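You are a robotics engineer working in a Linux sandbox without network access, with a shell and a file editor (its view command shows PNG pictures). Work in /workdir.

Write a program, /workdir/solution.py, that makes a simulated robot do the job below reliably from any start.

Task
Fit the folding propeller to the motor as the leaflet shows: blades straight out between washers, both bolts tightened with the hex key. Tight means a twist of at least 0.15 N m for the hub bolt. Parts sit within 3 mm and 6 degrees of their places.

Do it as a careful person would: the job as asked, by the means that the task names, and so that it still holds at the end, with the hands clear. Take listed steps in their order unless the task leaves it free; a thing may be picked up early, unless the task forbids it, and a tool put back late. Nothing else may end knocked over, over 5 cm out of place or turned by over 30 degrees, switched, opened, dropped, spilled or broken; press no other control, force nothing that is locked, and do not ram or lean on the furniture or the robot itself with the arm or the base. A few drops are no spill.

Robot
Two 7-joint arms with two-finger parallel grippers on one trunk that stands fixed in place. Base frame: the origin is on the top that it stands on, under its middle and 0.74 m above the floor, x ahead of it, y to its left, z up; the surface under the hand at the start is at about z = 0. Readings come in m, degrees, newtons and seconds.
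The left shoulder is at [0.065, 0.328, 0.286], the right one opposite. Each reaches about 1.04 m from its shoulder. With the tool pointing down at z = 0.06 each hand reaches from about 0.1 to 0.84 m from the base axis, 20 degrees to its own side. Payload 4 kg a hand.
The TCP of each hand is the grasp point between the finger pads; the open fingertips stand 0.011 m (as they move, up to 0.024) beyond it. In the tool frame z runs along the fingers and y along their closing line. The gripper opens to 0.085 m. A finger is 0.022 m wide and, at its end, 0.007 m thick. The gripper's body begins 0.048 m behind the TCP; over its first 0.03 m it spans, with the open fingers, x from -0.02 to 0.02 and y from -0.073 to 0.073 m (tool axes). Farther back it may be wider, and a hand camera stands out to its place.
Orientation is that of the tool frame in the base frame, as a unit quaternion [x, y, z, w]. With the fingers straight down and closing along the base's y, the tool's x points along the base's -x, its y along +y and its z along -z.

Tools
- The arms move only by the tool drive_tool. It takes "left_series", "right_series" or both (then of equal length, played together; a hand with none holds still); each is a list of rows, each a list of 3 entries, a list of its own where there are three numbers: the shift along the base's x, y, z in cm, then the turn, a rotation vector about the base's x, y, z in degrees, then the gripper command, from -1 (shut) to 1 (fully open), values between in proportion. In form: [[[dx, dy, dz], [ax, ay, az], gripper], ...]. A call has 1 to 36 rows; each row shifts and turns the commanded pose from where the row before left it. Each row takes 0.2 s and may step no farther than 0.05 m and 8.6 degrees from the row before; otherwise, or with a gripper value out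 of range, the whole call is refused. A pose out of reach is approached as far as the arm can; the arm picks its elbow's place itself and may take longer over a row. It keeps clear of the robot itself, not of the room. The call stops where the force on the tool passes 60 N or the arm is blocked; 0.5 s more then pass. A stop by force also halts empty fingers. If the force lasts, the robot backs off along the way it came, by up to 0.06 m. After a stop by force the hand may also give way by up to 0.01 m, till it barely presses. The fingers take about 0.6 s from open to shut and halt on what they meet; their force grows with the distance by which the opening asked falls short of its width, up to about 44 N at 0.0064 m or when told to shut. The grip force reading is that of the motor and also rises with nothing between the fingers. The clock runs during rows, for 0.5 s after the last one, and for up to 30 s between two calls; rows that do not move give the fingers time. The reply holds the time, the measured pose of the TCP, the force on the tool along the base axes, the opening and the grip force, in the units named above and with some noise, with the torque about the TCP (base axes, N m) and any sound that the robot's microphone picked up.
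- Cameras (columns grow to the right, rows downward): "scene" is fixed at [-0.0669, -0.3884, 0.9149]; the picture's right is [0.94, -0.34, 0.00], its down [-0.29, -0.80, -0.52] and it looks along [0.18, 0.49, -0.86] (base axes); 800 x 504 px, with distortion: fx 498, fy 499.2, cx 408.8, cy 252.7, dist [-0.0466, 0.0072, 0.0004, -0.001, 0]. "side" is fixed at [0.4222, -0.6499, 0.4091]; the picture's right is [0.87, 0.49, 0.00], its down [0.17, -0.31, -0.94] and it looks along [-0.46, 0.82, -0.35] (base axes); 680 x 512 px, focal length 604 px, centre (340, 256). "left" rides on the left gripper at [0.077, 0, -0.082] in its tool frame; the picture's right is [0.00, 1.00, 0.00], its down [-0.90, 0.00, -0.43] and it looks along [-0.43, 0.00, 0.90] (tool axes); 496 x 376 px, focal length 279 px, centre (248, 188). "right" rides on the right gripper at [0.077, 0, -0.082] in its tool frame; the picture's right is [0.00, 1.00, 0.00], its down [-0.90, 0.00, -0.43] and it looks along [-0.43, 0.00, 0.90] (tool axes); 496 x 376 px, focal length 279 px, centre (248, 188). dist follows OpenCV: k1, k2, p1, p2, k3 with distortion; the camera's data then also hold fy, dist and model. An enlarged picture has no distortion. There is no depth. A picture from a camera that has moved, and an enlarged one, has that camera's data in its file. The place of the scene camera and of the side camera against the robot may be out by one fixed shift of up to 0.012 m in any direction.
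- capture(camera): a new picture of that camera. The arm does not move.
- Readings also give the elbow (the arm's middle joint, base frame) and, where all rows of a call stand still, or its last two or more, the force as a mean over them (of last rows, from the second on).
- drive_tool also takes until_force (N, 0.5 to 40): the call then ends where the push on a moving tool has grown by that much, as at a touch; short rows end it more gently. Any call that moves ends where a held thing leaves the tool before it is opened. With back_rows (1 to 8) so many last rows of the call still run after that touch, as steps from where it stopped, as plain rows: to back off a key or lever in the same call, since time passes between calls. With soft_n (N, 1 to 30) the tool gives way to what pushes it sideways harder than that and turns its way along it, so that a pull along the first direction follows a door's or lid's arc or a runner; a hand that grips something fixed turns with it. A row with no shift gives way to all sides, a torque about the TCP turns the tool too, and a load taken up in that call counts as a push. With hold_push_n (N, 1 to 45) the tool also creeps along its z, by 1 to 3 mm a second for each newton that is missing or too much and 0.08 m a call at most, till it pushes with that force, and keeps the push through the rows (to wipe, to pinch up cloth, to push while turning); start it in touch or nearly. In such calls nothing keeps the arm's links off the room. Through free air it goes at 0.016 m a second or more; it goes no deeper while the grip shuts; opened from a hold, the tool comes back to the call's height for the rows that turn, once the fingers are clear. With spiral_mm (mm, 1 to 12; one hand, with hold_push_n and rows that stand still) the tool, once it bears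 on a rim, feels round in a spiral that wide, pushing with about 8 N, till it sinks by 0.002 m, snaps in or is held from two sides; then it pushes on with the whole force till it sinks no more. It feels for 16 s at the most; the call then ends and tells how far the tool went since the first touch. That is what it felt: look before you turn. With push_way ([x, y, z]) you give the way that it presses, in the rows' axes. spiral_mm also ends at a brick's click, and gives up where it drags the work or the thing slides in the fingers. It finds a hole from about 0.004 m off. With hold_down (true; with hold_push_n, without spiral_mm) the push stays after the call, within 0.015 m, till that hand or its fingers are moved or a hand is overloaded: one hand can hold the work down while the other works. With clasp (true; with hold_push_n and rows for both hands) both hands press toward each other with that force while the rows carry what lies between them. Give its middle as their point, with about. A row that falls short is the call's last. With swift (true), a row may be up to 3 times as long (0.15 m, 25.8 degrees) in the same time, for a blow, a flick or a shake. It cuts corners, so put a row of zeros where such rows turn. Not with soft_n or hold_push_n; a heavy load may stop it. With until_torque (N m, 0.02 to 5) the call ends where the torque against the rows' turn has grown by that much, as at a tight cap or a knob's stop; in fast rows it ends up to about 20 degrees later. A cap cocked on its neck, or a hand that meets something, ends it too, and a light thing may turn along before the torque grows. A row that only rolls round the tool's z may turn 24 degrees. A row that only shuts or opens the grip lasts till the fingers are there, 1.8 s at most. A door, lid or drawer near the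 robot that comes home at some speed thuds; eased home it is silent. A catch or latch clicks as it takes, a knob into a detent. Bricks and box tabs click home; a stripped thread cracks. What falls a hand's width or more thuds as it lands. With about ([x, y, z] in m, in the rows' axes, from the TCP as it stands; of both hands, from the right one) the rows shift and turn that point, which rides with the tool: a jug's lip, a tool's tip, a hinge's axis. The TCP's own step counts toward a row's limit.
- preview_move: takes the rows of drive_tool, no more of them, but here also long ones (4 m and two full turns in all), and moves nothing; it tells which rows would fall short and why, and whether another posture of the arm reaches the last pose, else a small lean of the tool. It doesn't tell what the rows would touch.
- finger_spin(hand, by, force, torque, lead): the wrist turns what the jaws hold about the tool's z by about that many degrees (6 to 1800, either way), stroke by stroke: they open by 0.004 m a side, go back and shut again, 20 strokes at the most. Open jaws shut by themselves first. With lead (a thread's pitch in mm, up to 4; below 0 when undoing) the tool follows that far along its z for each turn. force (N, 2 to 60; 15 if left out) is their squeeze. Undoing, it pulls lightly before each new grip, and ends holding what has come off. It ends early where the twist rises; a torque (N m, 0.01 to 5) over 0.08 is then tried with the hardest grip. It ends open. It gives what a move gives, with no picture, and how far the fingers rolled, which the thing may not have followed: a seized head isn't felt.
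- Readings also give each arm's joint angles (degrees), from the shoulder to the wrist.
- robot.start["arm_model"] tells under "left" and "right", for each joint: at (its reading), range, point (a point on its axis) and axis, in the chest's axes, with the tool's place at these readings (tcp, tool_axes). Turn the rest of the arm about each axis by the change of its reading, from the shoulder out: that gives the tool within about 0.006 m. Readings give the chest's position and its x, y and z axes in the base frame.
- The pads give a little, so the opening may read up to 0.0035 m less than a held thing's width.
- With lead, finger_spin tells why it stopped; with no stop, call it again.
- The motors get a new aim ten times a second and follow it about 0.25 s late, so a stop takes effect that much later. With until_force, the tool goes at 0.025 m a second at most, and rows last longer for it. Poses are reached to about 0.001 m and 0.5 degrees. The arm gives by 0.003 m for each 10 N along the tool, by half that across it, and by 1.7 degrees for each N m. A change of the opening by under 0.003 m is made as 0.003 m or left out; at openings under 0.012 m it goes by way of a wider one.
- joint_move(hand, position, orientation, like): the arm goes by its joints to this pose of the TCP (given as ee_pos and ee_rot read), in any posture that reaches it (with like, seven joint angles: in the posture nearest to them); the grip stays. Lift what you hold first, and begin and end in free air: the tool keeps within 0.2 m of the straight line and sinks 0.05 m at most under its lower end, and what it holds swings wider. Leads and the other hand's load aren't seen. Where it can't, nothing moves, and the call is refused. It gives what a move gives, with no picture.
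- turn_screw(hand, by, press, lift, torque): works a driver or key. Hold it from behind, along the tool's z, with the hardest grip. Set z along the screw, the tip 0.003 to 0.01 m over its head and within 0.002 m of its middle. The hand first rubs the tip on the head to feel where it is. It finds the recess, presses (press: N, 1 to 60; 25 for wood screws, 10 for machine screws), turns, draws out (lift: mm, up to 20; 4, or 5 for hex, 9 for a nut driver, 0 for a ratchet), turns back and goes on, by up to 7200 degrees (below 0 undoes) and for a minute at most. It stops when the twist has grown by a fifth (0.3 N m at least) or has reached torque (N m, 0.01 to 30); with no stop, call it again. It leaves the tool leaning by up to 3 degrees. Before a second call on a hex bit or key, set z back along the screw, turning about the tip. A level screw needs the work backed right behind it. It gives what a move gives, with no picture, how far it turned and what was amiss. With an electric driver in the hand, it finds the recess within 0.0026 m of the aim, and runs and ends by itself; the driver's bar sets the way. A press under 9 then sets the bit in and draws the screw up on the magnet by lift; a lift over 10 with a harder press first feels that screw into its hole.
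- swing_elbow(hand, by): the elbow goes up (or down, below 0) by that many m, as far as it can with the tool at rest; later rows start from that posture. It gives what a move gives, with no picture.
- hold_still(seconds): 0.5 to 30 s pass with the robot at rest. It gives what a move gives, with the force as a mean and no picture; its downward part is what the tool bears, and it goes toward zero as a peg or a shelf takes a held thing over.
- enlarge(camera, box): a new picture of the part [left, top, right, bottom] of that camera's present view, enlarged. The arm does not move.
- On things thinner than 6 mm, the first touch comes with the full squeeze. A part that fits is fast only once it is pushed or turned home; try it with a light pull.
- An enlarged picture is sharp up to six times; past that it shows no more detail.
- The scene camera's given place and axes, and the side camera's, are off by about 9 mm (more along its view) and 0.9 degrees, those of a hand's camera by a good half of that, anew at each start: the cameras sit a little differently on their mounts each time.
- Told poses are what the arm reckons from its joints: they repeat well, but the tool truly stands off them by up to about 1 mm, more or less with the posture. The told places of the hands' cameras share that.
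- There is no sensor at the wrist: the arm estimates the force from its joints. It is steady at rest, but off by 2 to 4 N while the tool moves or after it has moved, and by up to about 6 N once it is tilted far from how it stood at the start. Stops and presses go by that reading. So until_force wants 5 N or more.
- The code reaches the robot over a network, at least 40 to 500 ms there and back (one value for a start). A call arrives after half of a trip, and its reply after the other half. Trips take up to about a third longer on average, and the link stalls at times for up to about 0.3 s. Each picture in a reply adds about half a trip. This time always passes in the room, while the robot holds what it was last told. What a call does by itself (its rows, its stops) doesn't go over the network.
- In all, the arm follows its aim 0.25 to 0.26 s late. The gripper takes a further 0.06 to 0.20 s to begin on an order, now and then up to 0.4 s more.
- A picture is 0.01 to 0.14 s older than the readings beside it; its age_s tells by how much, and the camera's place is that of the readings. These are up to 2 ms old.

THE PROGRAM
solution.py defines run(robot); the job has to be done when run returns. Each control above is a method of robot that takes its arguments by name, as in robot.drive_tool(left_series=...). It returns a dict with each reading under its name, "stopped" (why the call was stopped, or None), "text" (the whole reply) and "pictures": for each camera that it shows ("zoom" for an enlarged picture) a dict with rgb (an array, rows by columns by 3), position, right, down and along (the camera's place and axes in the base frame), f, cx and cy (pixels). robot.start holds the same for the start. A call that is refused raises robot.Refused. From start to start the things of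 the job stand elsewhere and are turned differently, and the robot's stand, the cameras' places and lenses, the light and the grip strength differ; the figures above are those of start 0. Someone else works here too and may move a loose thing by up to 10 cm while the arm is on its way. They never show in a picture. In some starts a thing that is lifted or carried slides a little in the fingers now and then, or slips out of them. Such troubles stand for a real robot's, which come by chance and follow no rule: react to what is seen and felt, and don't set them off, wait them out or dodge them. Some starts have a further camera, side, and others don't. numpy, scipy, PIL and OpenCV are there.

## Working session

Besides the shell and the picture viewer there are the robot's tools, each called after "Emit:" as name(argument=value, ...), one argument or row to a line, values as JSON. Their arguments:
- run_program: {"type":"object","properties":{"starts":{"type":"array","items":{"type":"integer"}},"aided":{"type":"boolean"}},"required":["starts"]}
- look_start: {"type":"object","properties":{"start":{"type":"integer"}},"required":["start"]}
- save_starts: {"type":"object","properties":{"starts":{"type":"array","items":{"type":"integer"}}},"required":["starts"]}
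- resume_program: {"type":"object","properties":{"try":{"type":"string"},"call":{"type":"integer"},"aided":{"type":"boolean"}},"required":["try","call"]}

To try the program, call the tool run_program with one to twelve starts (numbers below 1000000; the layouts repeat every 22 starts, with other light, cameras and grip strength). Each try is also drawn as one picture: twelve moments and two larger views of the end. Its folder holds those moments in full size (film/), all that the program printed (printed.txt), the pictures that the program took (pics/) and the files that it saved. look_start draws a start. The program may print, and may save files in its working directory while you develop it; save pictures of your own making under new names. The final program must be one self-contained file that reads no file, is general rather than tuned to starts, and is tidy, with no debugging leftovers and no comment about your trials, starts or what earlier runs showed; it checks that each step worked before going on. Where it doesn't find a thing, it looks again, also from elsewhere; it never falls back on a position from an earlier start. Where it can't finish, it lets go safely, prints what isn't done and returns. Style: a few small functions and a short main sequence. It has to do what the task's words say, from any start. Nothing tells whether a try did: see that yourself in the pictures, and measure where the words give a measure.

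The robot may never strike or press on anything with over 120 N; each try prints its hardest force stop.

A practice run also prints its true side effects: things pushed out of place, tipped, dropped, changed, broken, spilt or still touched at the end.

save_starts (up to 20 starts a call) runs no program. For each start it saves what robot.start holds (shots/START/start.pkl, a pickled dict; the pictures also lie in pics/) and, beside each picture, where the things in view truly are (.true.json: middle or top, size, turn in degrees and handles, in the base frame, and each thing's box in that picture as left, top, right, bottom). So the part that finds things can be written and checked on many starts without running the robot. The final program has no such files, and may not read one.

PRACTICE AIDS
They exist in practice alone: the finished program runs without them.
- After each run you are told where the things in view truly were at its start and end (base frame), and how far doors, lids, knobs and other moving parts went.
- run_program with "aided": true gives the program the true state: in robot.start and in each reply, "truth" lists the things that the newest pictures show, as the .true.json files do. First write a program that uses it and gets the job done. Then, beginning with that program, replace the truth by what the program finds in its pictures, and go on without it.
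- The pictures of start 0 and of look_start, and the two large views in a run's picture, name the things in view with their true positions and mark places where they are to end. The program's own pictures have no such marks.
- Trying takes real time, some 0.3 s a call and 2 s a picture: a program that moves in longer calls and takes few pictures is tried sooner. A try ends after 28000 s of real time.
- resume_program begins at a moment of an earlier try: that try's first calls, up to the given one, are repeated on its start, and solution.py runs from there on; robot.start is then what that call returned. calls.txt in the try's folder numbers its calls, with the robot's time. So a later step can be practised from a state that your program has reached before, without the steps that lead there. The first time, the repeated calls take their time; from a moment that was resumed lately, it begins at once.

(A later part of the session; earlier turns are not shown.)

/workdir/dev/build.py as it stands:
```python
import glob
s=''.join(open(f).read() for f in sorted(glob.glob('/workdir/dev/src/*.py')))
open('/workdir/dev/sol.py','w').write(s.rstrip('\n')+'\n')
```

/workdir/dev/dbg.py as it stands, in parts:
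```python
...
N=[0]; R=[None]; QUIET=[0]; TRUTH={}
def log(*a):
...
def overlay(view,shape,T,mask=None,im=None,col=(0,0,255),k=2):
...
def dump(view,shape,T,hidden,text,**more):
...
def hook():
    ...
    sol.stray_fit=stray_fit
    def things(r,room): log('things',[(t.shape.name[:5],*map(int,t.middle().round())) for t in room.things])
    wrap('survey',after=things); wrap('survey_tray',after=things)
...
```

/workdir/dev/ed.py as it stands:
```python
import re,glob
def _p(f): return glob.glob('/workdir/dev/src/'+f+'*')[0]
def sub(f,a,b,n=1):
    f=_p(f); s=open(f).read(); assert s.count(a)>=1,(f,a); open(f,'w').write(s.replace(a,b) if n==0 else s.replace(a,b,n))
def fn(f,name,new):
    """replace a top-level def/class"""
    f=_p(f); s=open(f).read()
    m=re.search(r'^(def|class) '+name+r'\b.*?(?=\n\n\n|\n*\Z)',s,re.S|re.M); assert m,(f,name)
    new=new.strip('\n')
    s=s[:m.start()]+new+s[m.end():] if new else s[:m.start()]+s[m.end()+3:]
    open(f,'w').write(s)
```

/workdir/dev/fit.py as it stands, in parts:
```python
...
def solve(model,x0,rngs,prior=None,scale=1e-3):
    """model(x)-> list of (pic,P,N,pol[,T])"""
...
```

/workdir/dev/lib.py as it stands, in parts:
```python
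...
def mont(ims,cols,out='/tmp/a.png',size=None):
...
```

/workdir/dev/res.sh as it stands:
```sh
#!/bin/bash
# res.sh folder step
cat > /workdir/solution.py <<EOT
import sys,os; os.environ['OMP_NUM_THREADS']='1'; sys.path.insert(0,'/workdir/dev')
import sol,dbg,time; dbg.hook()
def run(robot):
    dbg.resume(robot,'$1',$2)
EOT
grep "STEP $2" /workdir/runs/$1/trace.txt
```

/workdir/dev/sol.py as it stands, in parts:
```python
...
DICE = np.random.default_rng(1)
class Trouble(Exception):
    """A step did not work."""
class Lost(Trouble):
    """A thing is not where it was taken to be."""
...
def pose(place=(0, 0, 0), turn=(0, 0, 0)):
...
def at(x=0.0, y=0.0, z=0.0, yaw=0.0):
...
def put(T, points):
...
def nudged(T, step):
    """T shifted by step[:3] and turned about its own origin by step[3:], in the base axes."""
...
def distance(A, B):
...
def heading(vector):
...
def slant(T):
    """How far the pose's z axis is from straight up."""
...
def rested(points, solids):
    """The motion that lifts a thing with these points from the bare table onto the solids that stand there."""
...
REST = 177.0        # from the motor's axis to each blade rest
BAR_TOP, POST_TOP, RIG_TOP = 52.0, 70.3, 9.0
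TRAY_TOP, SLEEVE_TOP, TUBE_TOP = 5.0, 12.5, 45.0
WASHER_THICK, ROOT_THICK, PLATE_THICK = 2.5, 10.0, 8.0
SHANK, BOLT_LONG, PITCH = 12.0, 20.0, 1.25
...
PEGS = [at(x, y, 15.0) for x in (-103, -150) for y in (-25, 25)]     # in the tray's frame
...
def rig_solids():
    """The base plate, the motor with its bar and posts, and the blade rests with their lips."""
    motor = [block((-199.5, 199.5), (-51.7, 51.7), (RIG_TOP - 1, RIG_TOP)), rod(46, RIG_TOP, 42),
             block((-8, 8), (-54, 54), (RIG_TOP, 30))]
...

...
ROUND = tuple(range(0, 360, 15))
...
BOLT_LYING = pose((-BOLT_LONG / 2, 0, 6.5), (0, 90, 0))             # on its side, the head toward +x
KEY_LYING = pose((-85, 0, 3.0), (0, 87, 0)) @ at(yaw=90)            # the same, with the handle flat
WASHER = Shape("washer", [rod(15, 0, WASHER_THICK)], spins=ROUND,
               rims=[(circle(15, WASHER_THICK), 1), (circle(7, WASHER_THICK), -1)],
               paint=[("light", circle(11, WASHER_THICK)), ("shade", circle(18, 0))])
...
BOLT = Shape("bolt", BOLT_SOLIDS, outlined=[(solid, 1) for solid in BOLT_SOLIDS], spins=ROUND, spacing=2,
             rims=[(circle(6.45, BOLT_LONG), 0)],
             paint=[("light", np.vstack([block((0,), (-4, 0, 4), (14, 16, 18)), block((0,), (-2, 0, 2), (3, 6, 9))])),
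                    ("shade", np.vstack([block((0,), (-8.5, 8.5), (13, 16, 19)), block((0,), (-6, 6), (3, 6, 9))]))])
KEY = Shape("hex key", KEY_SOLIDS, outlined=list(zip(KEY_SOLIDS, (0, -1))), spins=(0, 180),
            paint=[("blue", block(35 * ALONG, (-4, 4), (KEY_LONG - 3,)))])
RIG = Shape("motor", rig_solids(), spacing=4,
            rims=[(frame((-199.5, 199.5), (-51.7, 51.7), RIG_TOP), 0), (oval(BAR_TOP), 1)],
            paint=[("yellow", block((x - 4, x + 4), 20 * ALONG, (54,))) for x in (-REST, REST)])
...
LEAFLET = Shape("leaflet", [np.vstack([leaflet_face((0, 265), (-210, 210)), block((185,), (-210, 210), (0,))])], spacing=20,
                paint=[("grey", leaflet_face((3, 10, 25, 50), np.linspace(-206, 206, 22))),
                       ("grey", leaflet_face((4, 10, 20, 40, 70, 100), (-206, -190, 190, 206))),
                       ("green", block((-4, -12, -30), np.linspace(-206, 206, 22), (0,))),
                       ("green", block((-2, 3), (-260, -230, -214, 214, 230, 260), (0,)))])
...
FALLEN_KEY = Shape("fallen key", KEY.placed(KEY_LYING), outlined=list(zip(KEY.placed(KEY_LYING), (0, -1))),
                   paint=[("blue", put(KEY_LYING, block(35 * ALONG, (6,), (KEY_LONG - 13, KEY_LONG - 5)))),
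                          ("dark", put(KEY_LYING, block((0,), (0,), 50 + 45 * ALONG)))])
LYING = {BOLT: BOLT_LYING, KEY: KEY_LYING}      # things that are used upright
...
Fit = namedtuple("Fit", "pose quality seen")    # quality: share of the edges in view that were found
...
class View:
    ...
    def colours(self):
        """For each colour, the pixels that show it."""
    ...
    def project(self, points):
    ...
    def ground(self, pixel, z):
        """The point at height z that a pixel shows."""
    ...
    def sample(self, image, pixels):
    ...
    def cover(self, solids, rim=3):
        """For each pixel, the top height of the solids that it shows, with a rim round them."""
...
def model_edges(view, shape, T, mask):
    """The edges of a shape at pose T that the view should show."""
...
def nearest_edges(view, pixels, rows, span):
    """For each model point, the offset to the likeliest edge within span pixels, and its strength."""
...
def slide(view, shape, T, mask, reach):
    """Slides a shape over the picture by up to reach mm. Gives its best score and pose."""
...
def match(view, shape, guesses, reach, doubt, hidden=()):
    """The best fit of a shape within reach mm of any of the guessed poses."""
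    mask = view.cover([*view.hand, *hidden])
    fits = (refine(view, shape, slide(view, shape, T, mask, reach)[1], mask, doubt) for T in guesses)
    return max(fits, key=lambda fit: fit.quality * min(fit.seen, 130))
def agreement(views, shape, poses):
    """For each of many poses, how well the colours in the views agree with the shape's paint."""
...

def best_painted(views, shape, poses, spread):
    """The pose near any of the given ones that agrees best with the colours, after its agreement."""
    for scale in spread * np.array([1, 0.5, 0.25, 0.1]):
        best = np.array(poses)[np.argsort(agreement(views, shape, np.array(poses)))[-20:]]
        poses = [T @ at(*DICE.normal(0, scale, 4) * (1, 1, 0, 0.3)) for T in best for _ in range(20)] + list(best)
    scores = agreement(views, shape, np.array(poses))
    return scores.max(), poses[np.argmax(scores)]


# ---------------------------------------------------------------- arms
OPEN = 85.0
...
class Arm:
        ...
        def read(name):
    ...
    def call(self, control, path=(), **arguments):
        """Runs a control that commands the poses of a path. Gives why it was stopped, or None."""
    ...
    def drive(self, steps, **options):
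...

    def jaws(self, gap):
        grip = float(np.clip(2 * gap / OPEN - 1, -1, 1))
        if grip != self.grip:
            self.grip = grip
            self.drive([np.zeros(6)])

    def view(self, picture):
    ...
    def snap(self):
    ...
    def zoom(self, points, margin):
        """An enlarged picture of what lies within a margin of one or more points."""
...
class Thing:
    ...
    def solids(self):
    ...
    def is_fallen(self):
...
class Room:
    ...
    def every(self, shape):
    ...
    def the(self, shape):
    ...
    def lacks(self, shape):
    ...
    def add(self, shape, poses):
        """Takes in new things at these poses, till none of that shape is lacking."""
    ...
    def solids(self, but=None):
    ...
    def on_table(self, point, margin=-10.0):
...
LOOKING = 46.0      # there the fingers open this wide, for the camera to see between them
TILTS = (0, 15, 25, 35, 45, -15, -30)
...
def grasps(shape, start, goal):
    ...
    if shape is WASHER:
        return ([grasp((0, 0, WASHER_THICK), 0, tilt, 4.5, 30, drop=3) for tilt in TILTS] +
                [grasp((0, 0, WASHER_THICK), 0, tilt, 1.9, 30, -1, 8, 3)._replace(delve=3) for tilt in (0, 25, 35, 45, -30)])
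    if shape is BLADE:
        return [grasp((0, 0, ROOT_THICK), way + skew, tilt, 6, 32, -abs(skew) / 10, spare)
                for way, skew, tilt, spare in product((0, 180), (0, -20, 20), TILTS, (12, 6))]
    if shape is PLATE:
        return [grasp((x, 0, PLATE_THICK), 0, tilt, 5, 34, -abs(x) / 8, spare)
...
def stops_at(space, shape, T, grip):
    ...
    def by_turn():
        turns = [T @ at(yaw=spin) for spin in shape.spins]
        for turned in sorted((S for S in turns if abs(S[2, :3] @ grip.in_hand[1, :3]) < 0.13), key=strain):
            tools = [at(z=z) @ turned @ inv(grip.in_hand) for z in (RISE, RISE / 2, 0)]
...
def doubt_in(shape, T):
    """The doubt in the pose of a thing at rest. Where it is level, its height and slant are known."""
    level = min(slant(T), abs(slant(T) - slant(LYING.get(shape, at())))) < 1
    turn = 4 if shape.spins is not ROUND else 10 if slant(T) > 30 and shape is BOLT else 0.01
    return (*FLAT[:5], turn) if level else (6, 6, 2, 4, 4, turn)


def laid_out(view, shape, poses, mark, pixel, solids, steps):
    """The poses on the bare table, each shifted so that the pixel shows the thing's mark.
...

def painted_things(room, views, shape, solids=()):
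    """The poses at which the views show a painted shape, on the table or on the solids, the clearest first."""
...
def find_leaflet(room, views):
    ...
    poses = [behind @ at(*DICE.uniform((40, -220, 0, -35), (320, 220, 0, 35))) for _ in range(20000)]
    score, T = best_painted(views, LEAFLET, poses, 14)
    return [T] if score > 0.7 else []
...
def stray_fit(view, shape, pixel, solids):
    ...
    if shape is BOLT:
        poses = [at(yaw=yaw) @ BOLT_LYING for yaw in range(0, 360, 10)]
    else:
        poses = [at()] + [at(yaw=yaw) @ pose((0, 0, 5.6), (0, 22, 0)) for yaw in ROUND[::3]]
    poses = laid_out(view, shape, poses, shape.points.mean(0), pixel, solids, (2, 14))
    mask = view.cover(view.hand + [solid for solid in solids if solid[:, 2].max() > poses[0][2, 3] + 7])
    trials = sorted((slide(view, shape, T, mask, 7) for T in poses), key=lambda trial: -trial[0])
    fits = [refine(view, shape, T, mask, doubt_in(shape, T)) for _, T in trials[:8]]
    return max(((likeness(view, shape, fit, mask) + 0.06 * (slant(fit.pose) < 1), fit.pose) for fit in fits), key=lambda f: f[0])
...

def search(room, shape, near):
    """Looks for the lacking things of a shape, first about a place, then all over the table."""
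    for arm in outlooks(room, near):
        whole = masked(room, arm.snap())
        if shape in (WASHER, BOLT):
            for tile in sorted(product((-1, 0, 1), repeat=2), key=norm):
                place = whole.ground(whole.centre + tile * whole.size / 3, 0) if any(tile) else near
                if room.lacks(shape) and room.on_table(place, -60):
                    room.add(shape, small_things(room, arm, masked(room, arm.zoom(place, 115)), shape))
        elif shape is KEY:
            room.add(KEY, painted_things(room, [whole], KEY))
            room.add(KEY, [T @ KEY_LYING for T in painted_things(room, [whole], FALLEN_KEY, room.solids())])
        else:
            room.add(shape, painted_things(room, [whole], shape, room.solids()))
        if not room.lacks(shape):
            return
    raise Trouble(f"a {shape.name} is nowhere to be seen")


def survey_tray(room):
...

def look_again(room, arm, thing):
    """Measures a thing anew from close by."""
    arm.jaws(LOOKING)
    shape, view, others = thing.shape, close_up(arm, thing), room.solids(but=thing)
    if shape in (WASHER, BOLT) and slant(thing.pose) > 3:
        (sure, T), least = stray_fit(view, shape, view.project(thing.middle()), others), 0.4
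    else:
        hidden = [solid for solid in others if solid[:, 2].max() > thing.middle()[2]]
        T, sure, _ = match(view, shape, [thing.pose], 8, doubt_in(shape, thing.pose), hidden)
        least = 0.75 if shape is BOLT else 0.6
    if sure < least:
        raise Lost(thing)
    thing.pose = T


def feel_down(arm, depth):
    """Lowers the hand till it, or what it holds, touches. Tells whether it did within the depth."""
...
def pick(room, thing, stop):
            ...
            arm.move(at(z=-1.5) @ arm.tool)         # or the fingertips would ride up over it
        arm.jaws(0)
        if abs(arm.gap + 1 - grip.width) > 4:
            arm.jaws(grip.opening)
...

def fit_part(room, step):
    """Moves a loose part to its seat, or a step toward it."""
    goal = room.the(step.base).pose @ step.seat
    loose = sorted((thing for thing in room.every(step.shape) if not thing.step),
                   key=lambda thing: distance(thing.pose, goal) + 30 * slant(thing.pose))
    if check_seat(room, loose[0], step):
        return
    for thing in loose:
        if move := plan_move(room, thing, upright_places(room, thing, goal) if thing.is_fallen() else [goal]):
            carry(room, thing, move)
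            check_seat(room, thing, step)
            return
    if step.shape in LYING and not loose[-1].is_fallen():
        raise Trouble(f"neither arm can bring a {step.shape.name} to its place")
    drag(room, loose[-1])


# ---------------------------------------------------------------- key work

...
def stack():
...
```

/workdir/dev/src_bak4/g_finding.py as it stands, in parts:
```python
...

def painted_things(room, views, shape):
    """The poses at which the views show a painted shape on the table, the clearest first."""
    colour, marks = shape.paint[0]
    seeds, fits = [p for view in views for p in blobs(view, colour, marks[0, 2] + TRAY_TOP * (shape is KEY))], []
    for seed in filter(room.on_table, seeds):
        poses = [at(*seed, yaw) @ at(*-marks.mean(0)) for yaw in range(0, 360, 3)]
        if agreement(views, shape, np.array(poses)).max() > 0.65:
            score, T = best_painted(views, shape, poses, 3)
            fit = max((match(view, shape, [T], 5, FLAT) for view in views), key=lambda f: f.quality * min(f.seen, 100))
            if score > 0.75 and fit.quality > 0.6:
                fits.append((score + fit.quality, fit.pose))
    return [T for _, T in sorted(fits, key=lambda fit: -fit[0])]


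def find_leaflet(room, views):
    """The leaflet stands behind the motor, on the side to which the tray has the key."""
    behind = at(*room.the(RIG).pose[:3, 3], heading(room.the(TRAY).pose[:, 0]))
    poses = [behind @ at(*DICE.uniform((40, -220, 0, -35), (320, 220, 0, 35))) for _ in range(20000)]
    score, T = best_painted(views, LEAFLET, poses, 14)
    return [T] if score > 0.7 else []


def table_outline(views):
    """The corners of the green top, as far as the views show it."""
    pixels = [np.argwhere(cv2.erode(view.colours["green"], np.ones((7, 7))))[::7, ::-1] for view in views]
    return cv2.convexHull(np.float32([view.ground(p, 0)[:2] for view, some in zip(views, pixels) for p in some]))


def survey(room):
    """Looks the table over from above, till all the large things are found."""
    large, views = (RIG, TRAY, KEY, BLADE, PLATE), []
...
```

Emit:
resume_program(
  try="044_start0",
  call=39,
  aided=true,
)

```text
start 0: the program ran to its end; ended at 1162 s after 678 calls; force stops 0; side effects: none; picture: runs/054_start0/film.png
truly, at the start (base frame, m): propeller blade middle [0.197, 0.548, 0.007], turned 4.0 degrees; nylon washer middle [0.055, -0.075, 0.016], turned -90.0 degrees; nylon washer middle [0.102, -0.075, 0.016], turned -90.0 degrees; propeller blade middle [0.192, 0.681, 0.007], turned 6.0 degrees; nylon washer middle [0.055, -0.125, 0.016], turned -90.0 degrees; nylon washer middle [0.102, -0.125, 0.016], turned -90.0 degrees; clamp plate middle [0.099, -0.218, 0.004], turned -146.0 degrees; hub bolt middle [0.145, -0.075, 0.015], turned -90.0 degrees; hub bolt middle [0.171, -0.114, 0.012], turned -83.0 degrees; t-handle hex key middle [0.205, -0.1, 0.066], turned -90.0 degrees; leaflet middle [0.467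, 0.18, 0.133], turned -84.0 degrees; tape measure middle [0.52, -0.27, 0.033], turned -107.0 degrees
truly, at the end (base frame, m): propeller blade middle [0.197, 0.548, 0.007], turned 4.0 degrees; nylon washer middle [0.055, -0.075, 0.016], turned -90.0 degrees; nylon washer middle [0.102, -0.075, 0.016], turned -90.0 degrees; propeller blade middle [0.192, 0.681, 0.007], turned 6.0 degrees; nylon washer middle [0.32, -0.091, 0.001], turned -88.0 degrees; nylon washer middle [0.102, -0.125, 0.016], turned -90.0 degrees; clamp plate middle [0.099, -0.218, 0.004], turned -146.0 degrees; hub bolt middle [0.145, -0.075, 0.015], turned -90.0 degrees; hub bolt middle [0.171, -0.114, 0.012], turned -83.0 degrees; t-handle hex key middle [0.205, -0.1, 0.066], turned -90.0 degrees; tape measure middle [0.52, -0.27, 0.033], turned -107.0 degrees; leaflet middle [0.467, 0.18, 0.133], turned -84.0 degrees
25 (32, 29, 26) 1.5 ok28 ok28 ok28 ok28 ok28 FAIL(g28 z0.7 d5)
25 (32, 29, 26) 0 ok28 FAIL(g28 z1.2 d3) ok28 ok28 ok28 ok30
25 (32, 29, 26, 23, 0) 1.5 ok28 ok28 ok28 ok28 ok28 ok28
0 (32, 29, 26) 1.5 ok28 ok29 ok28 ok30 ok29 ok30
0 (32, 29, 26) 0 ok30 ok30 FAIL(g30 z0.9 d3) FAIL(g29 z0.9 d3) FAIL(g29 z0.9 d4) FAIL(g29 z0.7 d5)
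0 (32, 29, 26, 23, 0) 1.5 ok28 ok29 ok28 ok29 ok28 ok30
45 (32, 29, 26) 1.5 ok28 ok28 ok28 ok28 ok29 ok30
45 (32, 29, 26) 0 ok28 ok26 ok28 ok28 ok28 ok30
45 (32, 29, 26, 23, 0) 1.5 ok28 ok29 ok29 ok28 FAIL(g29 z1.1 d6) ok28
15 (32, 29, 26) 1.5 ok28 ok28 FAIL(g28 z0.6 d3) ok28 ok30 ok28
15 (32, 29, 26) 0 FAIL(g16 z3.3 d5) FAIL(g26 z3.2 d4) ok28 ok28 FAIL(g29 z0.5 d2) FAIL(g28 z0.9 d1)
15 (32, 29, 26, 23, 0) 1.5 ok28 ok28 FAIL(g0 z3.2 d6) FAIL(g28 z0.8 d8) ok28 ok28
```

```bash
cd /workdir; grep -E "blade" runs/052_start4/trace.txt | grep "#" | sed -n '5,14p' | cut -c1-150; grep -E "blade" runs/052_start0/trace.txt | grep -E "#|pick" | cut -c1-150; ls runs/052_start4/pics | sed -n '60,110p' | grep png | tr '\n' ' '
```

```text
[230]    #37 look_again blade q0.80 n204 [-0.5 -0.6 -0.  -0.  -0.  -0.9] 
[267]    #38 look_again blade q0.46 n214 [-1.1  8.6 -1.6  1.6  3.5 -0.4] 
[292]    #39 look_again blade q0.33 n218 [ 1.5  2.8 -0.6 -1.2 -1.   0.1] 
[317]    #40 look_again blade q0.46 n213 [-0.8  8.9 -1.7  1.7  3.4 -0.4] 
[342]    #41 look_again blade q0.45 n212 [-0.4  8.4 -1.2  1.8  3.4 -0.2] 
[366]    #42 look_again blade q0.42 n212 [-0.4  8.  -0.9 -1.4  2.3 -0.4] 
[390]    #43 look_again blade q0.49 n214 [-0.8  8.2 -1.8  1.1  3.1 -0.2] 
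[426]    #44 look_again blade q0.34 n231 [-2.7 -5.7 -0.   0.  -0.  -0.2] 
[449]    #45 look_again blade q0.74 n219 [ 1.8 -3.4 -6.3 -4.7 -3.9 -0.9] 
[468]    #46 look_again blade q0.46 n224 [-1.9  0.5 -0.  -0.   0.   0.2] 
[169]  pick blade l m-8.0 t45 yaw-176 at [ 89. 540.  -0.] w 32 44
[180]    #38 look_again blade q0.76 n231 [-2.3  1.2  0.  -0.  -0.  -0.2] TRUE-seen [ 1.2 -1.1  0.7] yaw 0.0 tilt 0.0
[198]  pick blade l m-6.9 t45 yaw-174 at [ 85. 668.  -0.] w 32 44
[204]    #39 look_again blade q0.80 n229 [-1.9  1.2  0.  -0.  -0.   0.1] TRUE-seen [ 0.4 -0.8  0.7] yaw -0.5 tilt 0.0
[225]    #41 check_hold blade q0.88 n208 [ 0.2 -0.2 -0.  -1.8 -0.3 -0. ] TRUE-seen [-0.1  1.4  1. ] yaw -0.0 tilt 2.0
[231]    #43 check_hold blade q0.82 n207 [ 0.1 -0.  -0.  -0.3 -0.6  0.1] TRUE-seen [-0.1  1.8  1.9] yaw -0.1 tilt 1.0
[237]    #44 look_again blade q0.80 n164 [ 0.5  0.3  0.   0.  -0.  -0.4] TRUE-seen [0.1 1.8 2.2] yaw 0.3 tilt 2.0
160_zoom.png 169_left.png 170_zoom.png 171_zoom.png 175_zoom.png 185_zoom.png 186_zoom.png 192_zoom.png 195_zoom.png 214_left.png 216_left.png 218_left.png 228_right.png 238_zoom.png 247_zoom.png 248_zoom.png 254_zoom.png 269_zoom.png 282_right.png 284_right.png 286_right.png 288_right.png 290_right.png 299_left.png 305_left.png 309_zoom.png 
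```

```bash
cd /workdir; python3 - <<'E'
import sys; sys.path.insert(0,'dev'); import lib
lib.mont(['runs/052_start4/dbg/038_blade.jpg','runs/052_start4/dbg/045_blade.jpg','runs/052_start4/pics/282_right.png','runs/052_start4/pics/214_left.png','runs/052_start0/dbg/044_blade.jpg','runs/052_start4/dbg/046_blade.jpg'],3,size=(660,500))
E
```

```text
(no output)
```

View /tmp/a.png

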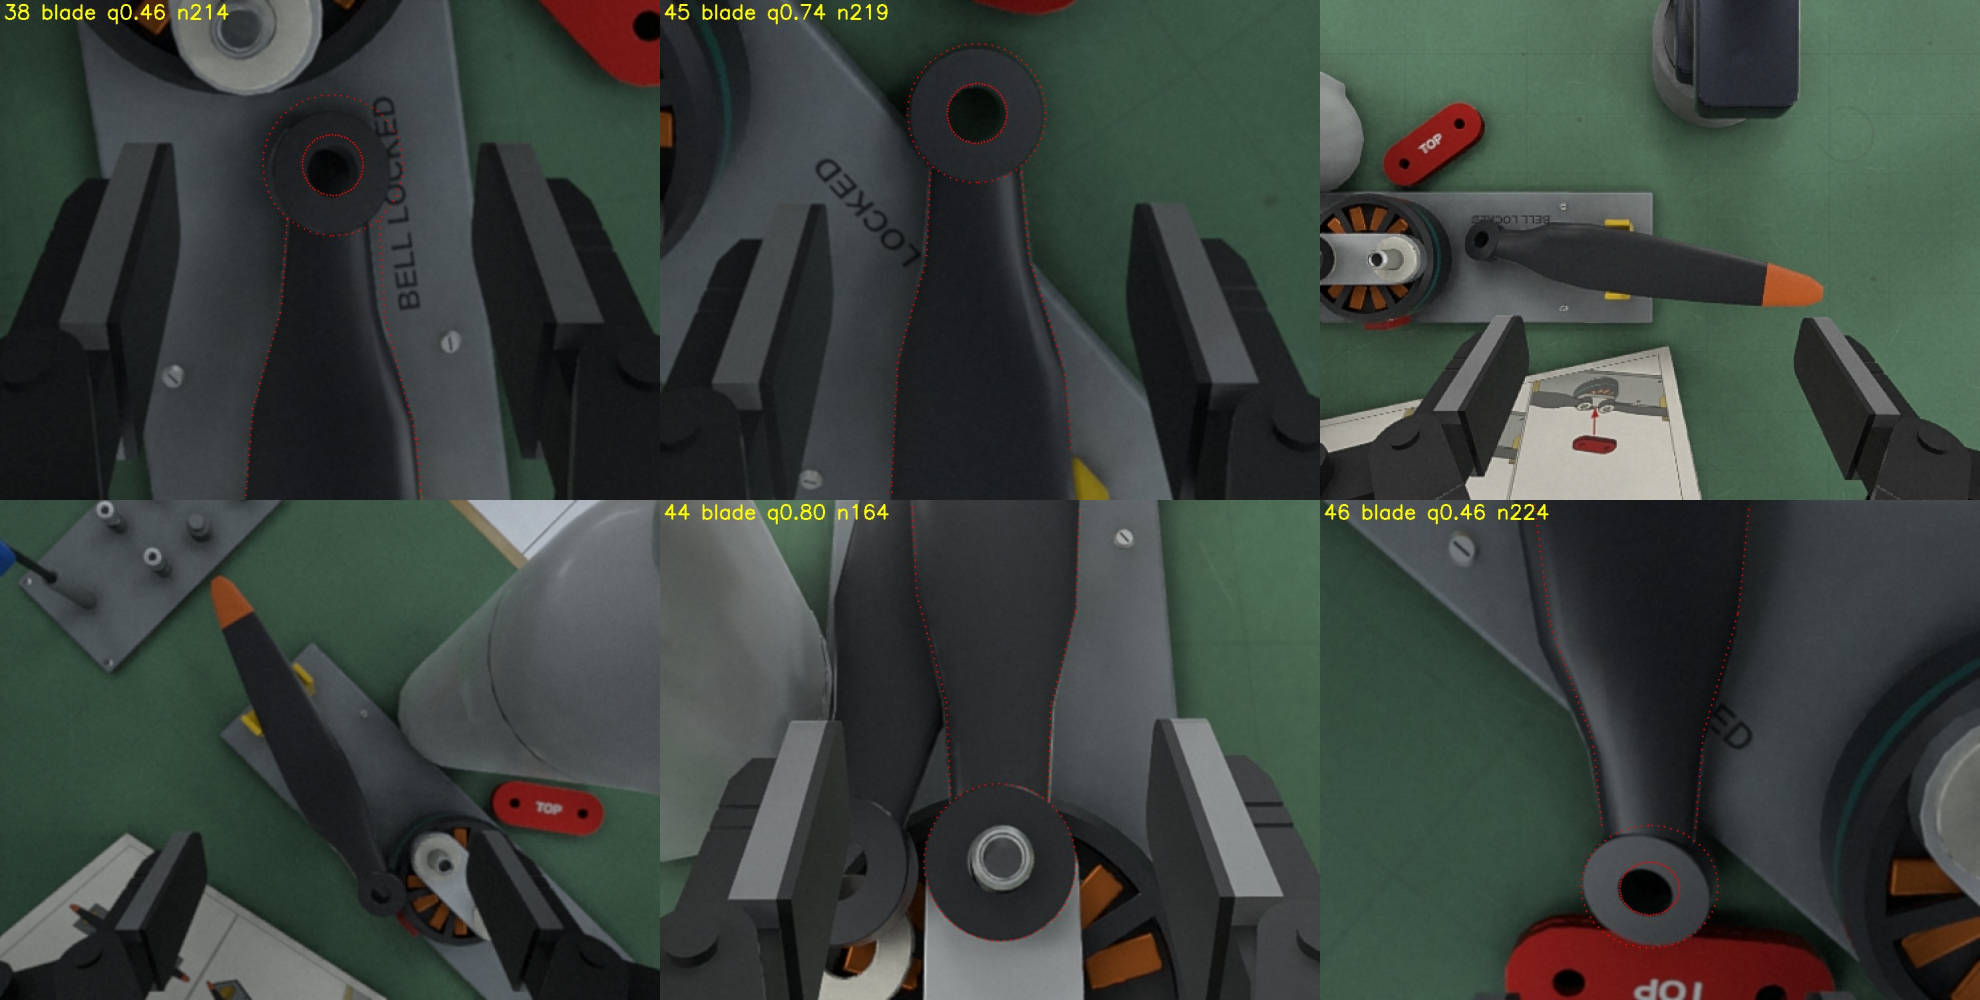

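```bash
cd /workdir/dev; python3 - <<'E'
from ed import *
# --- gentle pinch
fn_old='''    def jaws(self, gap):
        grip = float(np.clip(2 * gap / OPEN - 1, -1, 1))
        if grip != self.grip:
            self.grip = grip
            self.drive([np.zeros(6)])
'''
sub('d_',fn_old,'''    def jaws(self, *gaps):
        """Opens or shuts the fingers to each of the gaps in turn."""
        rows = [[[0, 0, 0], [0, 0, 0], float(2 * gap / OPEN - 1)] for gap in gaps]
        if rows[-1][2] != self.grip:
            self.grip = rows[-1][2]
            self.call("drive_tool", **{f"{self.side}_series": rows})
''')
sub('h_','''        arm.jaws(0)
        if abs(''','''        arm.jaws(*(33, 30, 27, 24) * (thing.shape is WASHER), 0)       # snapped at, a washer jumps away
        if abs(''')
sub('f_','''        return ([grasp((0, 0, WASHER_THICK), 0, tilt, 4.5, 30, drop=3) for tilt in TILTS] +
                [grasp((0, 0, WASHER_THICK), 0, tilt, 1.9, 30, -1, 8, 3)._replace(delve=3) for tilt in (0, 25, 35, 45, -30)])
''','''        on_peg = abs(start[2, 3] - PEGS[0][2, 3]) < 1 or slant(start) > 10
        return ([grasp((0, 0, WASHER_THICK), 0, tilt, 4.5, 30, drop=3) for tilt in TILTS if on_peg] +
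                [grasp((0, 0, WASHER_THICK), 0, tilt, 1.9, 30, 2 * (tilt == 0) - 2, 7, 3, 0.5)._replace(delve=6)
                 for tilt in (0, 25, 35, 45, -30)])
''')
sub('f_','''        return [grasp((0, 0, ROOT_THICK), way + skew, tilt, 6, 32, -abs(skew) / 10, spare)
                for way, skew, tilt, spare in product((0, 180), (0, -20, 20), TILTS, (12, 6))]
''','''        by_root = [grasp((0, 0, ROOT_THICK), way + skew, tilt, 6, 32, -abs(skew) / 10, spare)
                   for way, skew, tilt, spare in product((0, 180), (0, -20, 20), TILTS, (12, 6))]
        return by_root + [grasp((x, 0, 6), way, tilt, 12, width, -2, drop=8) for way, tilt in product((0, 180), TILTS)
                          for x, width in ((75, 41), (110, 41)) if goal[2, 3] == 0]
''')
sub('f_','''(S for S in turns if abs(S[2, :3] @ grip.in_hand[1, :3]) < 0.13), key=strain):''','''(S for S in turns if abs(S[2, :3] @ grip.in_hand[1, :3]) < askew), key=strain):''')
sub('f_','''        turns = [T @ at(yaw=spin) for spin in shape.spins]
''','''        turns, askew = [T @ at(yaw=spin) for spin in shape.spins], 0.13 if shape.spins is ROUND else 0.7
''')
sub('b_','52.0, 70.3, 9.0','52.0, 70.3, 8.0')
sub('b_','(-199.5, 199.5), (-51.7, 51.7)','(-200, 200), (-52, 52)',0)
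# --- joint refine
fn('c_','refine','''
def refine(sights, shape, T, doubt):
    """Pulls a pose onto the edges in one or more views, each with its mask. doubt: its uncertainty, as a step."""
    def offsets(s):
        return np.hstack([(view.project(put(nudged(T, s), rows[:, :3])) * rows[:, 3:5]).sum(1) for view, rows in edges])

    step, stiffness = np.zeros(6), np.diag(1 / np.square(doubt))
    for span in (6, 3, 2, None):
        S = nudged(T, step)
        edges = [(view, rows) for view, mask in sights if len(rows := model_edges(view, shape, S, mask)) >= 12]
        if not edges:
            return Fit(T, 0.0, 0)
        found, power = np.hstack([nearest_edges(view, view.project(put(S, rows[:, :3])), rows, span or 3) for view, rows in edges])
        if span is None:
            near = abs(found) < np.clip(0.3 * edges[0][0].scale(T[:3, 3]), 1.3, 2.5)
            return Fit(S, np.mean(near & (power > 2.5)), len(found))
        wanted = offsets(step) + found
        for _ in range(5):
            error = offsets(step) - wanted
            slope = np.stack([(offsets(step + d) - wanted - error) / 0.01 for d in 0.01 * np.eye(6)], 1)
            weight = power / (power + 6) / (1 + (error / (0.25 * span)) ** 2) * min(1, 60 / len(found)) * 2
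            step = step - np.linalg.solve(slope.T * weight @ slope + stiffness,
                                          slope.T * weight @ error + stiffness @ step)
''')
sub('c_','refine(view, shape, slide(view, shape, T, mask, reach)[1], mask, doubt)','refine([(view, mask)], shape, slide(view, shape, T, mask, reach)[1], doubt)')
sub('g_','refine(view, shape, T, mask, doubt_in(shape, T))','refine([(view, mask)], shape, T, doubt_in(shape, T))')
fn('c_','best_painted','''
def best_painted(views, shape, poses, spread):
    """The pose near any of the given ones, within a step of about the spread, that agrees best with the colours."""
    for scale in (1, 0.5, 0.25, 0.1):
        best = np.array(poses)[np.argsort(agreement(views, shape, np.array(poses)))[-20:]]
        poses = [nudged(T, DICE.normal(0, scale, 6) * spread) for T in best for _ in range(20)] + list(best)
    scores = agreement(views, shape, np.array(poses))
    return scores.max(), poses[np.argmax(scores)]
''')
sub('g_','best_painted(views, LEAFLET, poses, 14)','best_painted(views, LEAFLET, poses, (14, 14, 0, 0, 0, 4))')
fn('g_','painted_things','''
def painted_things(room, views, shape):
    """The poses at which the views show a painted shape standing on the table, the clearest first."""
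    turns, mark, fits = np.array([at(z=TRAY_TOP * (shape is KEY), yaw=yaw) for yaw in range(0, 360, 3)]), shape.paint[0][1].mean(0), []
    for view, pixel in [(view, pixel) for view in views for pixel in blobs(room, view, shape)]:
        poses = at(*view.ground(pixel, put(turns[0], mark)[2])[:2]) @ turns @ at(*-mark[:2])
        if agreement(views, shape, poses).max() > 0.65:
            score, T = best_painted(views, shape, poses, (3, 3, 0, 0, 0, 1))
            fit = max((match(view, shape, [T], 5, FLAT) for view in views), key=lambda fit: fit.quality * min(fit.seen, 100))
            if score > 0.75 and fit.quality > 0.6:
                fits.append((score + fit.quality, fit.pose))
    return [T for _, T in sorted(fits, key=lambda fit: -fit[0])]


def fallen_things(room, views, shape):
    """Yields the poses, at any height and slant, at which two or more views show a painted shape."""
    sights, mark = [(view, view.cover(view.hand)) for view in views], shape.paint[0][1].mean(0)
    turns = np.array([at(yaw=yaw) @ pose(turn=(0, pitch, 0)) for yaw in range(0, 360, 4) for pitch in range(-32, 33, 8)])
    for pixel in blobs(room, views[-1], shape):
        poses = np.vstack([at(*views[-1].ground(pixel, z)) @ turns @ at(*-mark) for z in range(4, 220, 5)])
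        lowest = (poses[:, 2, :3] @ shape.points[::20].T).min(1) + poses[:, 2, 3]
        score, T = best_painted(views, shape, poses[(lowest > -8) & (lowest < 95)], (3, 3, 3, 1, 1, 1))
        leans = [T @ pose(turn=(roll, pitch, 0)) for roll, pitch in product((0, -25, 25), (0, -4, 4))]
        fits = [refine(sights, shape, S, (5, 5, 5, 10, 10, 4)) for S in leans if score > 0.7]
        for _ in range(2 * len(fits[:1])):
            fits.append(refine(sights, shape, max(fits, key=lambda fit: fit.quality).pose, (5, 5, 5, 10, 10, 4)))
        if fits and (fit := max(fits, key=lambda fit: fit.quality)).quality > 0.6:
            level = refine(sights, shape, at(*fit.pose[:2, 3], TRAY_TOP * (shape is KEY), heading(fit.pose[:, 0])), FLAT)
            yield level.pose if level.quality > fit.quality - 0.1 and fit.pose[2, 3] < 12 else fit.pose
''')
fn('g_','search','''
def search(room, shape, near):
    """Looks for the lacking things of a shape, first about a place, then all over the table."""
    views = []
    for arm in outlooks(room, near):
        whole = masked(room, arm.snap())
        views = [*views[-2:], whole]
        if shape in (WASHER, BOLT):
            for tile in sorted(product((-1, 0, 1), repeat=2), key=norm):
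                place = whole.ground(whole.centre + tile * whole.size / 3, 0) if any(tile) else near
                if room.lacks(shape) and room.on_table(place, -60):
                    room.add(shape, small_things(room, arm, masked(room, arm.zoom(place, 115)), shape))
        elif len(views) > 1:
            room.add(shape, fallen_things(room, views, shape))
            room.add(KEY, (T @ KEY_LYING for T in fallen_things(room, views, FALLEN_KEY)))
        if not room.lacks(shape):
            return
    raise Trouble(f"a {shape.name} is nowhere to be seen")
''')
fn('g_','laid_out','''
def laid_out(view, shape, poses, pixel, solids):
    """The poses on the bare table, each shifted so that the pixel shows the thing's middle.

    They rest on the solids there, but not on those that stand higher over them than a step.
    """
    level, middle, found = view.sample(view.cover(solids, 0), pixel[None, None].round()).item(), shape.points.mean(0), {}
    for T, step in product(poses, (2, 14)):
        S = at(z=level) @ T
        for _ in range(2):
            ceiling = put(S, shape.points)[:, 2].min() + step
            S = at(*(view.ground(pixel, put(S, middle)[2]) - put(T, middle))[:2]) @ T
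            S = rested(put(S, shape.points), [solid for solid in solids if solid[:, 2].max() < ceiling]) @ S
        found[S.round(2).tobytes()] = S
    return list(found.values())
''')
sub('g_','laid_out(view, shape, poses, shape.points.mean(0), pixel, solids, (2, 14))','laid_out(view, shape, poses, pixel, solids)')
sub('g_','poses = [at(yaw=yaw) @ BOLT_LYING for yaw in range(0, 360, 10)]','poses = [at(yaw=yaw) @ BOLT_LYING for yaw in range(0, 360, 10)] + [pose((0, 0, BOLT_LONG), (180, 0, 0))]')
sub('g_','abs(slant(T) - slant(LYING.get(shape, at())))) < 1','abs(slant(T) - slant(LYING.get(shape, at())))) < 0.4')
sub('g_','(6, 6, 2, 4, 4, turn)','(6, 6, 2 if shape.spins is ROUND else 5, 4, 4, turn)')
fn('h_','look_again','''
def look_again(room, arm, thing):
    """Measures a thing anew from close by."""
    arm.jaws(LOOKING)
    shape, view, others = thing.shape, close_up(arm, thing), room.solids(but=thing)
    if shape in (WASHER, BOLT) and slant(thing.pose) > 3:
        (sure, T), least = stray_fit(view, shape, view.project(thing.middle()), others), 0.4
    else:
        hidden, doubt = [solid for solid in others if solid[:, 2].max() > thing.middle()[2]], doubt_in(shape, thing.pose)
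        guesses = [at(z=z) @ thing.pose for z in ((0, -6, 6) if doubt[2] > 2 else (0,))]
        T, sure, _ = match(view, shape, guesses, 8, doubt, hidden)
        least = 0.75 if shape is BOLT else 0.6
    if sure < least:
        raise Lost(thing)
    thing.pose = T
''')
fn('h_','fit_part','''
def fit_part(room, step):
    """Moves a loose part to its seat, or a step toward it. One that has fallen on the motor comes first."""
    goal = room.the(step.base).pose @ step.seat
    loose = sorted((thing for thing in room.every(step.shape) if not thing.step),
                   key=lambda thing: distance(thing.pose, goal) + 30 * slant(thing.pose))
    loose = [thing for thing in loose if is_in_the_way(room, thing)] or loose
    if check_seat(room, loose[0], step):
        return
    for thing in loose:
        if move := plan_move(room, thing, upright_places(room, thing, goal) if thing.is_fallen() else [goal]):
            carry(room, thing, move)
            check_seat(room, thing, step)
            return
    if step.shape in LYING and not loose[-1].is_fallen():
        raise Trouble(f"neither arm can bring a {step.shape.name} to its place")
    drag(room, loose[-1])
''')
sub('h_','def fit_part(','''def is_in_the_way(room, thing):
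    """Whether a part lies on the motor's stand."""
    x, y, _ = put(inv(room.the(RIG).pose) @ thing.pose, thing.shape.points).T
    return ((abs(x) < 200) & (abs(y) < 52)).any()


def fit_part(''')
s=open('dbg.py').read()
s=s.replace("    def things(r,room)","""    _ft=sol.fallen_things
    def fallen_things(room,views,shape):
        N[0]+=1; n=N[0]; os.makedirs('dbg',exist_ok=True); pickle.dump((room,views,shape,R[0].truth),open('dbg/%03d_fallen.pkl'%n,'wb'))
        for T in _ft(room,views,shape):
            cv2.imwrite('dbg/%03d_fallen.jpg'%n,overlay(views[-1],shape,T)); log('   #%d fallen'%n,shape.name,len(views),T[:3,3].round(),'slant %.1f'%slant(T)); yield T
    sol.fallen_things=fallen_things
    def things(r,room)""")
open('dbg.py','w').write(s)
E
python3 build.py; grep -n "jaws(" sol.py | cut -c1-120; ./res.sh 052_start4 9
```

```text
669:    def jaws(self, *gaps):
699:            self.jaws(gap)
1149:            arm.jaws(OPEN)
1359:    arm.jaws(LOOKING)
1381:    arm.jaws(LOOKING)
1389:    arm.jaws(grip.opening)
1397:        arm.jaws(*(33, 30, 27, 24) * (thing.shape is WASHER), 0)       # snapped at, a washer jumps away
1399:            arm.jaws(grip.opening)
1517:        arm.jaws(stop.grasp.opening)
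1537:    arm.jaws(0)
1789:            arm.jaws(arm.gap + 12)
[263] STEP 9 fit a blade 4 t 590 cpu 83
```

Emit:
resume_program(
  try="052_start4",
  call=263,
  aided=true,
)

```text
start 4: the program ran to its end; ended at 683 s after 35 calls; force stops 0; side effects: none; picture: runs/055_start4/film.png
truly, at the start (base frame, m): propeller blade middle [0.238, 0.077, 0.007], turned 0.0 degrees; nylon washer middle [0.055, -0.575, 0.016], turned -90.0 degrees; nylon washer middle [0.103, -0.575, 0.016], turned -88.0 degrees; propeller blade middle [0.177, 0.234, 0.007], turned 1.0 degrees; nylon washer middle [0.055, -0.625, 0.016], turned -90.0 degrees; nylon washer middle [0.102, -0.625, 0.016], turned -90.0 degrees; clamp plate middle [0.065, -0.225, 0.004], turned 126.0 degrees; hub bolt middle [0.145, -0.575, 0.015], turned -90.0 degrees; hub bolt middle [0.145, -0.625, 0.015], turned -90.0 degrees; t-handle hex key middle [0.205, -0.6, 0.066], turned -90.0 degrees; leaflet middle [0.364, -0.221, 0.133], turned -78.0 degrees
truly, at the end (base frame, m): propeller blade middle [0.155, -0.387, 0.061], turned -90.0 degrees; nylon washer middle [0.155, -0.277, 0.053], turned 15.0 degrees; nylon washer middle [0.167, -0.404, 0.009], turned 130.0 degrees; propeller blade middle [0.155, -0.114, 0.061], turned 90.0 degrees; nylon washer middle [0.055, -0.625, 0.016], turned -90.0 degrees; nylon washer middle [0.156, -0.223, 0.053], turned -9.0 degrees; clamp plate middle [0.065, -0.225, 0.004], turned 126.0 degrees; hub bolt middle [0.145, -0.575, 0.015], turned -90.0 degrees; hub bolt middle [0.145, -0.625, 0.015], turned -90.0 degrees; t-handle hex key middle [0.205, -0.6, 0.066], turned -90.0 degrees
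Trying again: the blade has moved.
Trying again: neither arm can get at a washer.
Trying again: neither arm can get at a washer.
Trying again: neither arm can get at a washer.
Trying again: neither arm can get at a washer.
Trying again: neither arm can get at a washer.
Trying again: neither arm can get at a washer.
Trying again: neither arm can get at a washer.
Trying again: neither arm can get at a washer.
Trying again: neither arm can get at a washer.
Trying again: neither arm can get at a washer.
Trying again: neither arm can get at a washer.
Trying again: neither arm can get at a washer.
Trying again: neither arm can get at a washer.
Trying again: neither arm can get at a washer.
Trying again: neither arm can get at a washer.
Trying again: neither arm can get at a washer.
NOT DONE it does not work to fit a washer
```

```bash
cd /workdir; dev/sk.sh '055_*'; sed -n '1,/STEP 12/p' runs/055_start4/trace.txt | grep -v "^\[[0-9]*\]    feel" | cut -c1-150 | head -40
```

```text
== /workdir/runs/055_start4
S9:4 
   [267] !! in pick : a blade is lost
   [272] found [154. -87. 47.] slant 27
 S10:4 
   [275] !! in pick : the blade has moved
 S11:4 S12:5 
   [292] !! in plan_drag : neither arm can get at a washer
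 S13:5 
   [292] !! in plan_drag : neither arm can get at a washer
 S14:5 
   [292] !! in plan_drag : neither arm can get at a washer
 S15:5 
   [292] !! in plan_drag : neither arm can get at a washer
 S16:5 
   [292] !! in plan_drag : neither arm can get at a washer
 S17:5 
   [292] !! in plan_drag : neither arm can get at a washer
 S18:5 
   [292] !! in plan_drag : neither arm can get at a washer
 S19:5 
   [292] !! in plan_drag : neither arm can get at a washer
 S20:5 
   [292] !! in plan_drag : neither arm can get at a washer
 S21:5 
   [292] !! in plan_drag : neither arm can get at a washer
 S22:5 
   [292] !! in plan_drag : neither arm can get at a washer
 S23:5 
   [292] !! in plan_drag : neither arm can get at a washer
 S24:5 
   [292] !! in plan_drag : neither arm can get at a washer
 S25:5 
   [292] !! in plan_drag : neither arm can get at a washer
 S26:5 
   [292] !! in plan_drag : neither arm can get at a washer
 S27:5 
   [292] !! in plan_drag : neither arm can get at a washer

Trying again: neither arm can get at a washer.
NOT DONE it does not work to fit a washer
[263] STEP 9 fit a blade 4 t 0 cpu 2
[263]  pick blade l m-1.4 t21 yaw83 at [ 141. -195.   44.] w 32 44
[267]    #1 look_again blade q0.46 n213 [-1.   9.4 -4.6  1.8  1.9 -0.6] 
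[267] !! in pick : a blade is lost
[267] search blade [ 153. -103.   57.]
[272]    #2 fallen blade 2 [ 144. -171.    5.] slant 26.6
[272] found [154. -87.  47.] slant 27 
[272] STEP 10 fit a blade 4 t 608 cpu 4
[272]  pick blade l m-5.6 t9 yaw59 at [ 144. -171.    5.] w 32 44
[275]    #3 look_again blade q0.85 n197 [ 0.2 -4.   8.8 -1.1 -0.1  1. ] 
[275] !! in pick : the blade has moved
[275] STEP 11 fit a blade 4 t 616 cpu 5
[275]  pick blade l m-1.3 t2 yaw78 at [ 144. -175.   14.] w 32 44
[277]    #4 look_again blade q0.86 n223 [-0.4 -0.4  0.8 -2.3  0.2 -0.6] 
[282]    gap 31.9
[282]  set l m-1.4 t25 yaw90 at [ 155. -223.   55.]
[285]    #5 line_up posts q0.88 n56 [-0.   0.2  0.  -0.   0.   0. ] 
[286]    #6 check_hold blade q0.92 n168 [-0.2 -0.6  0.  -2.9  1.2 -0.1] 
[292]    #7 look_again blade q0.85 n163 [ 0.4 -0.3  0.  -0.  -0.  -0. ] TRUE-seen [-0.4 -0.5  0.2] yaw -0.0 tilt 1.0
[292] STEP 12 fit a washer 5 t 642 cpu 5
```

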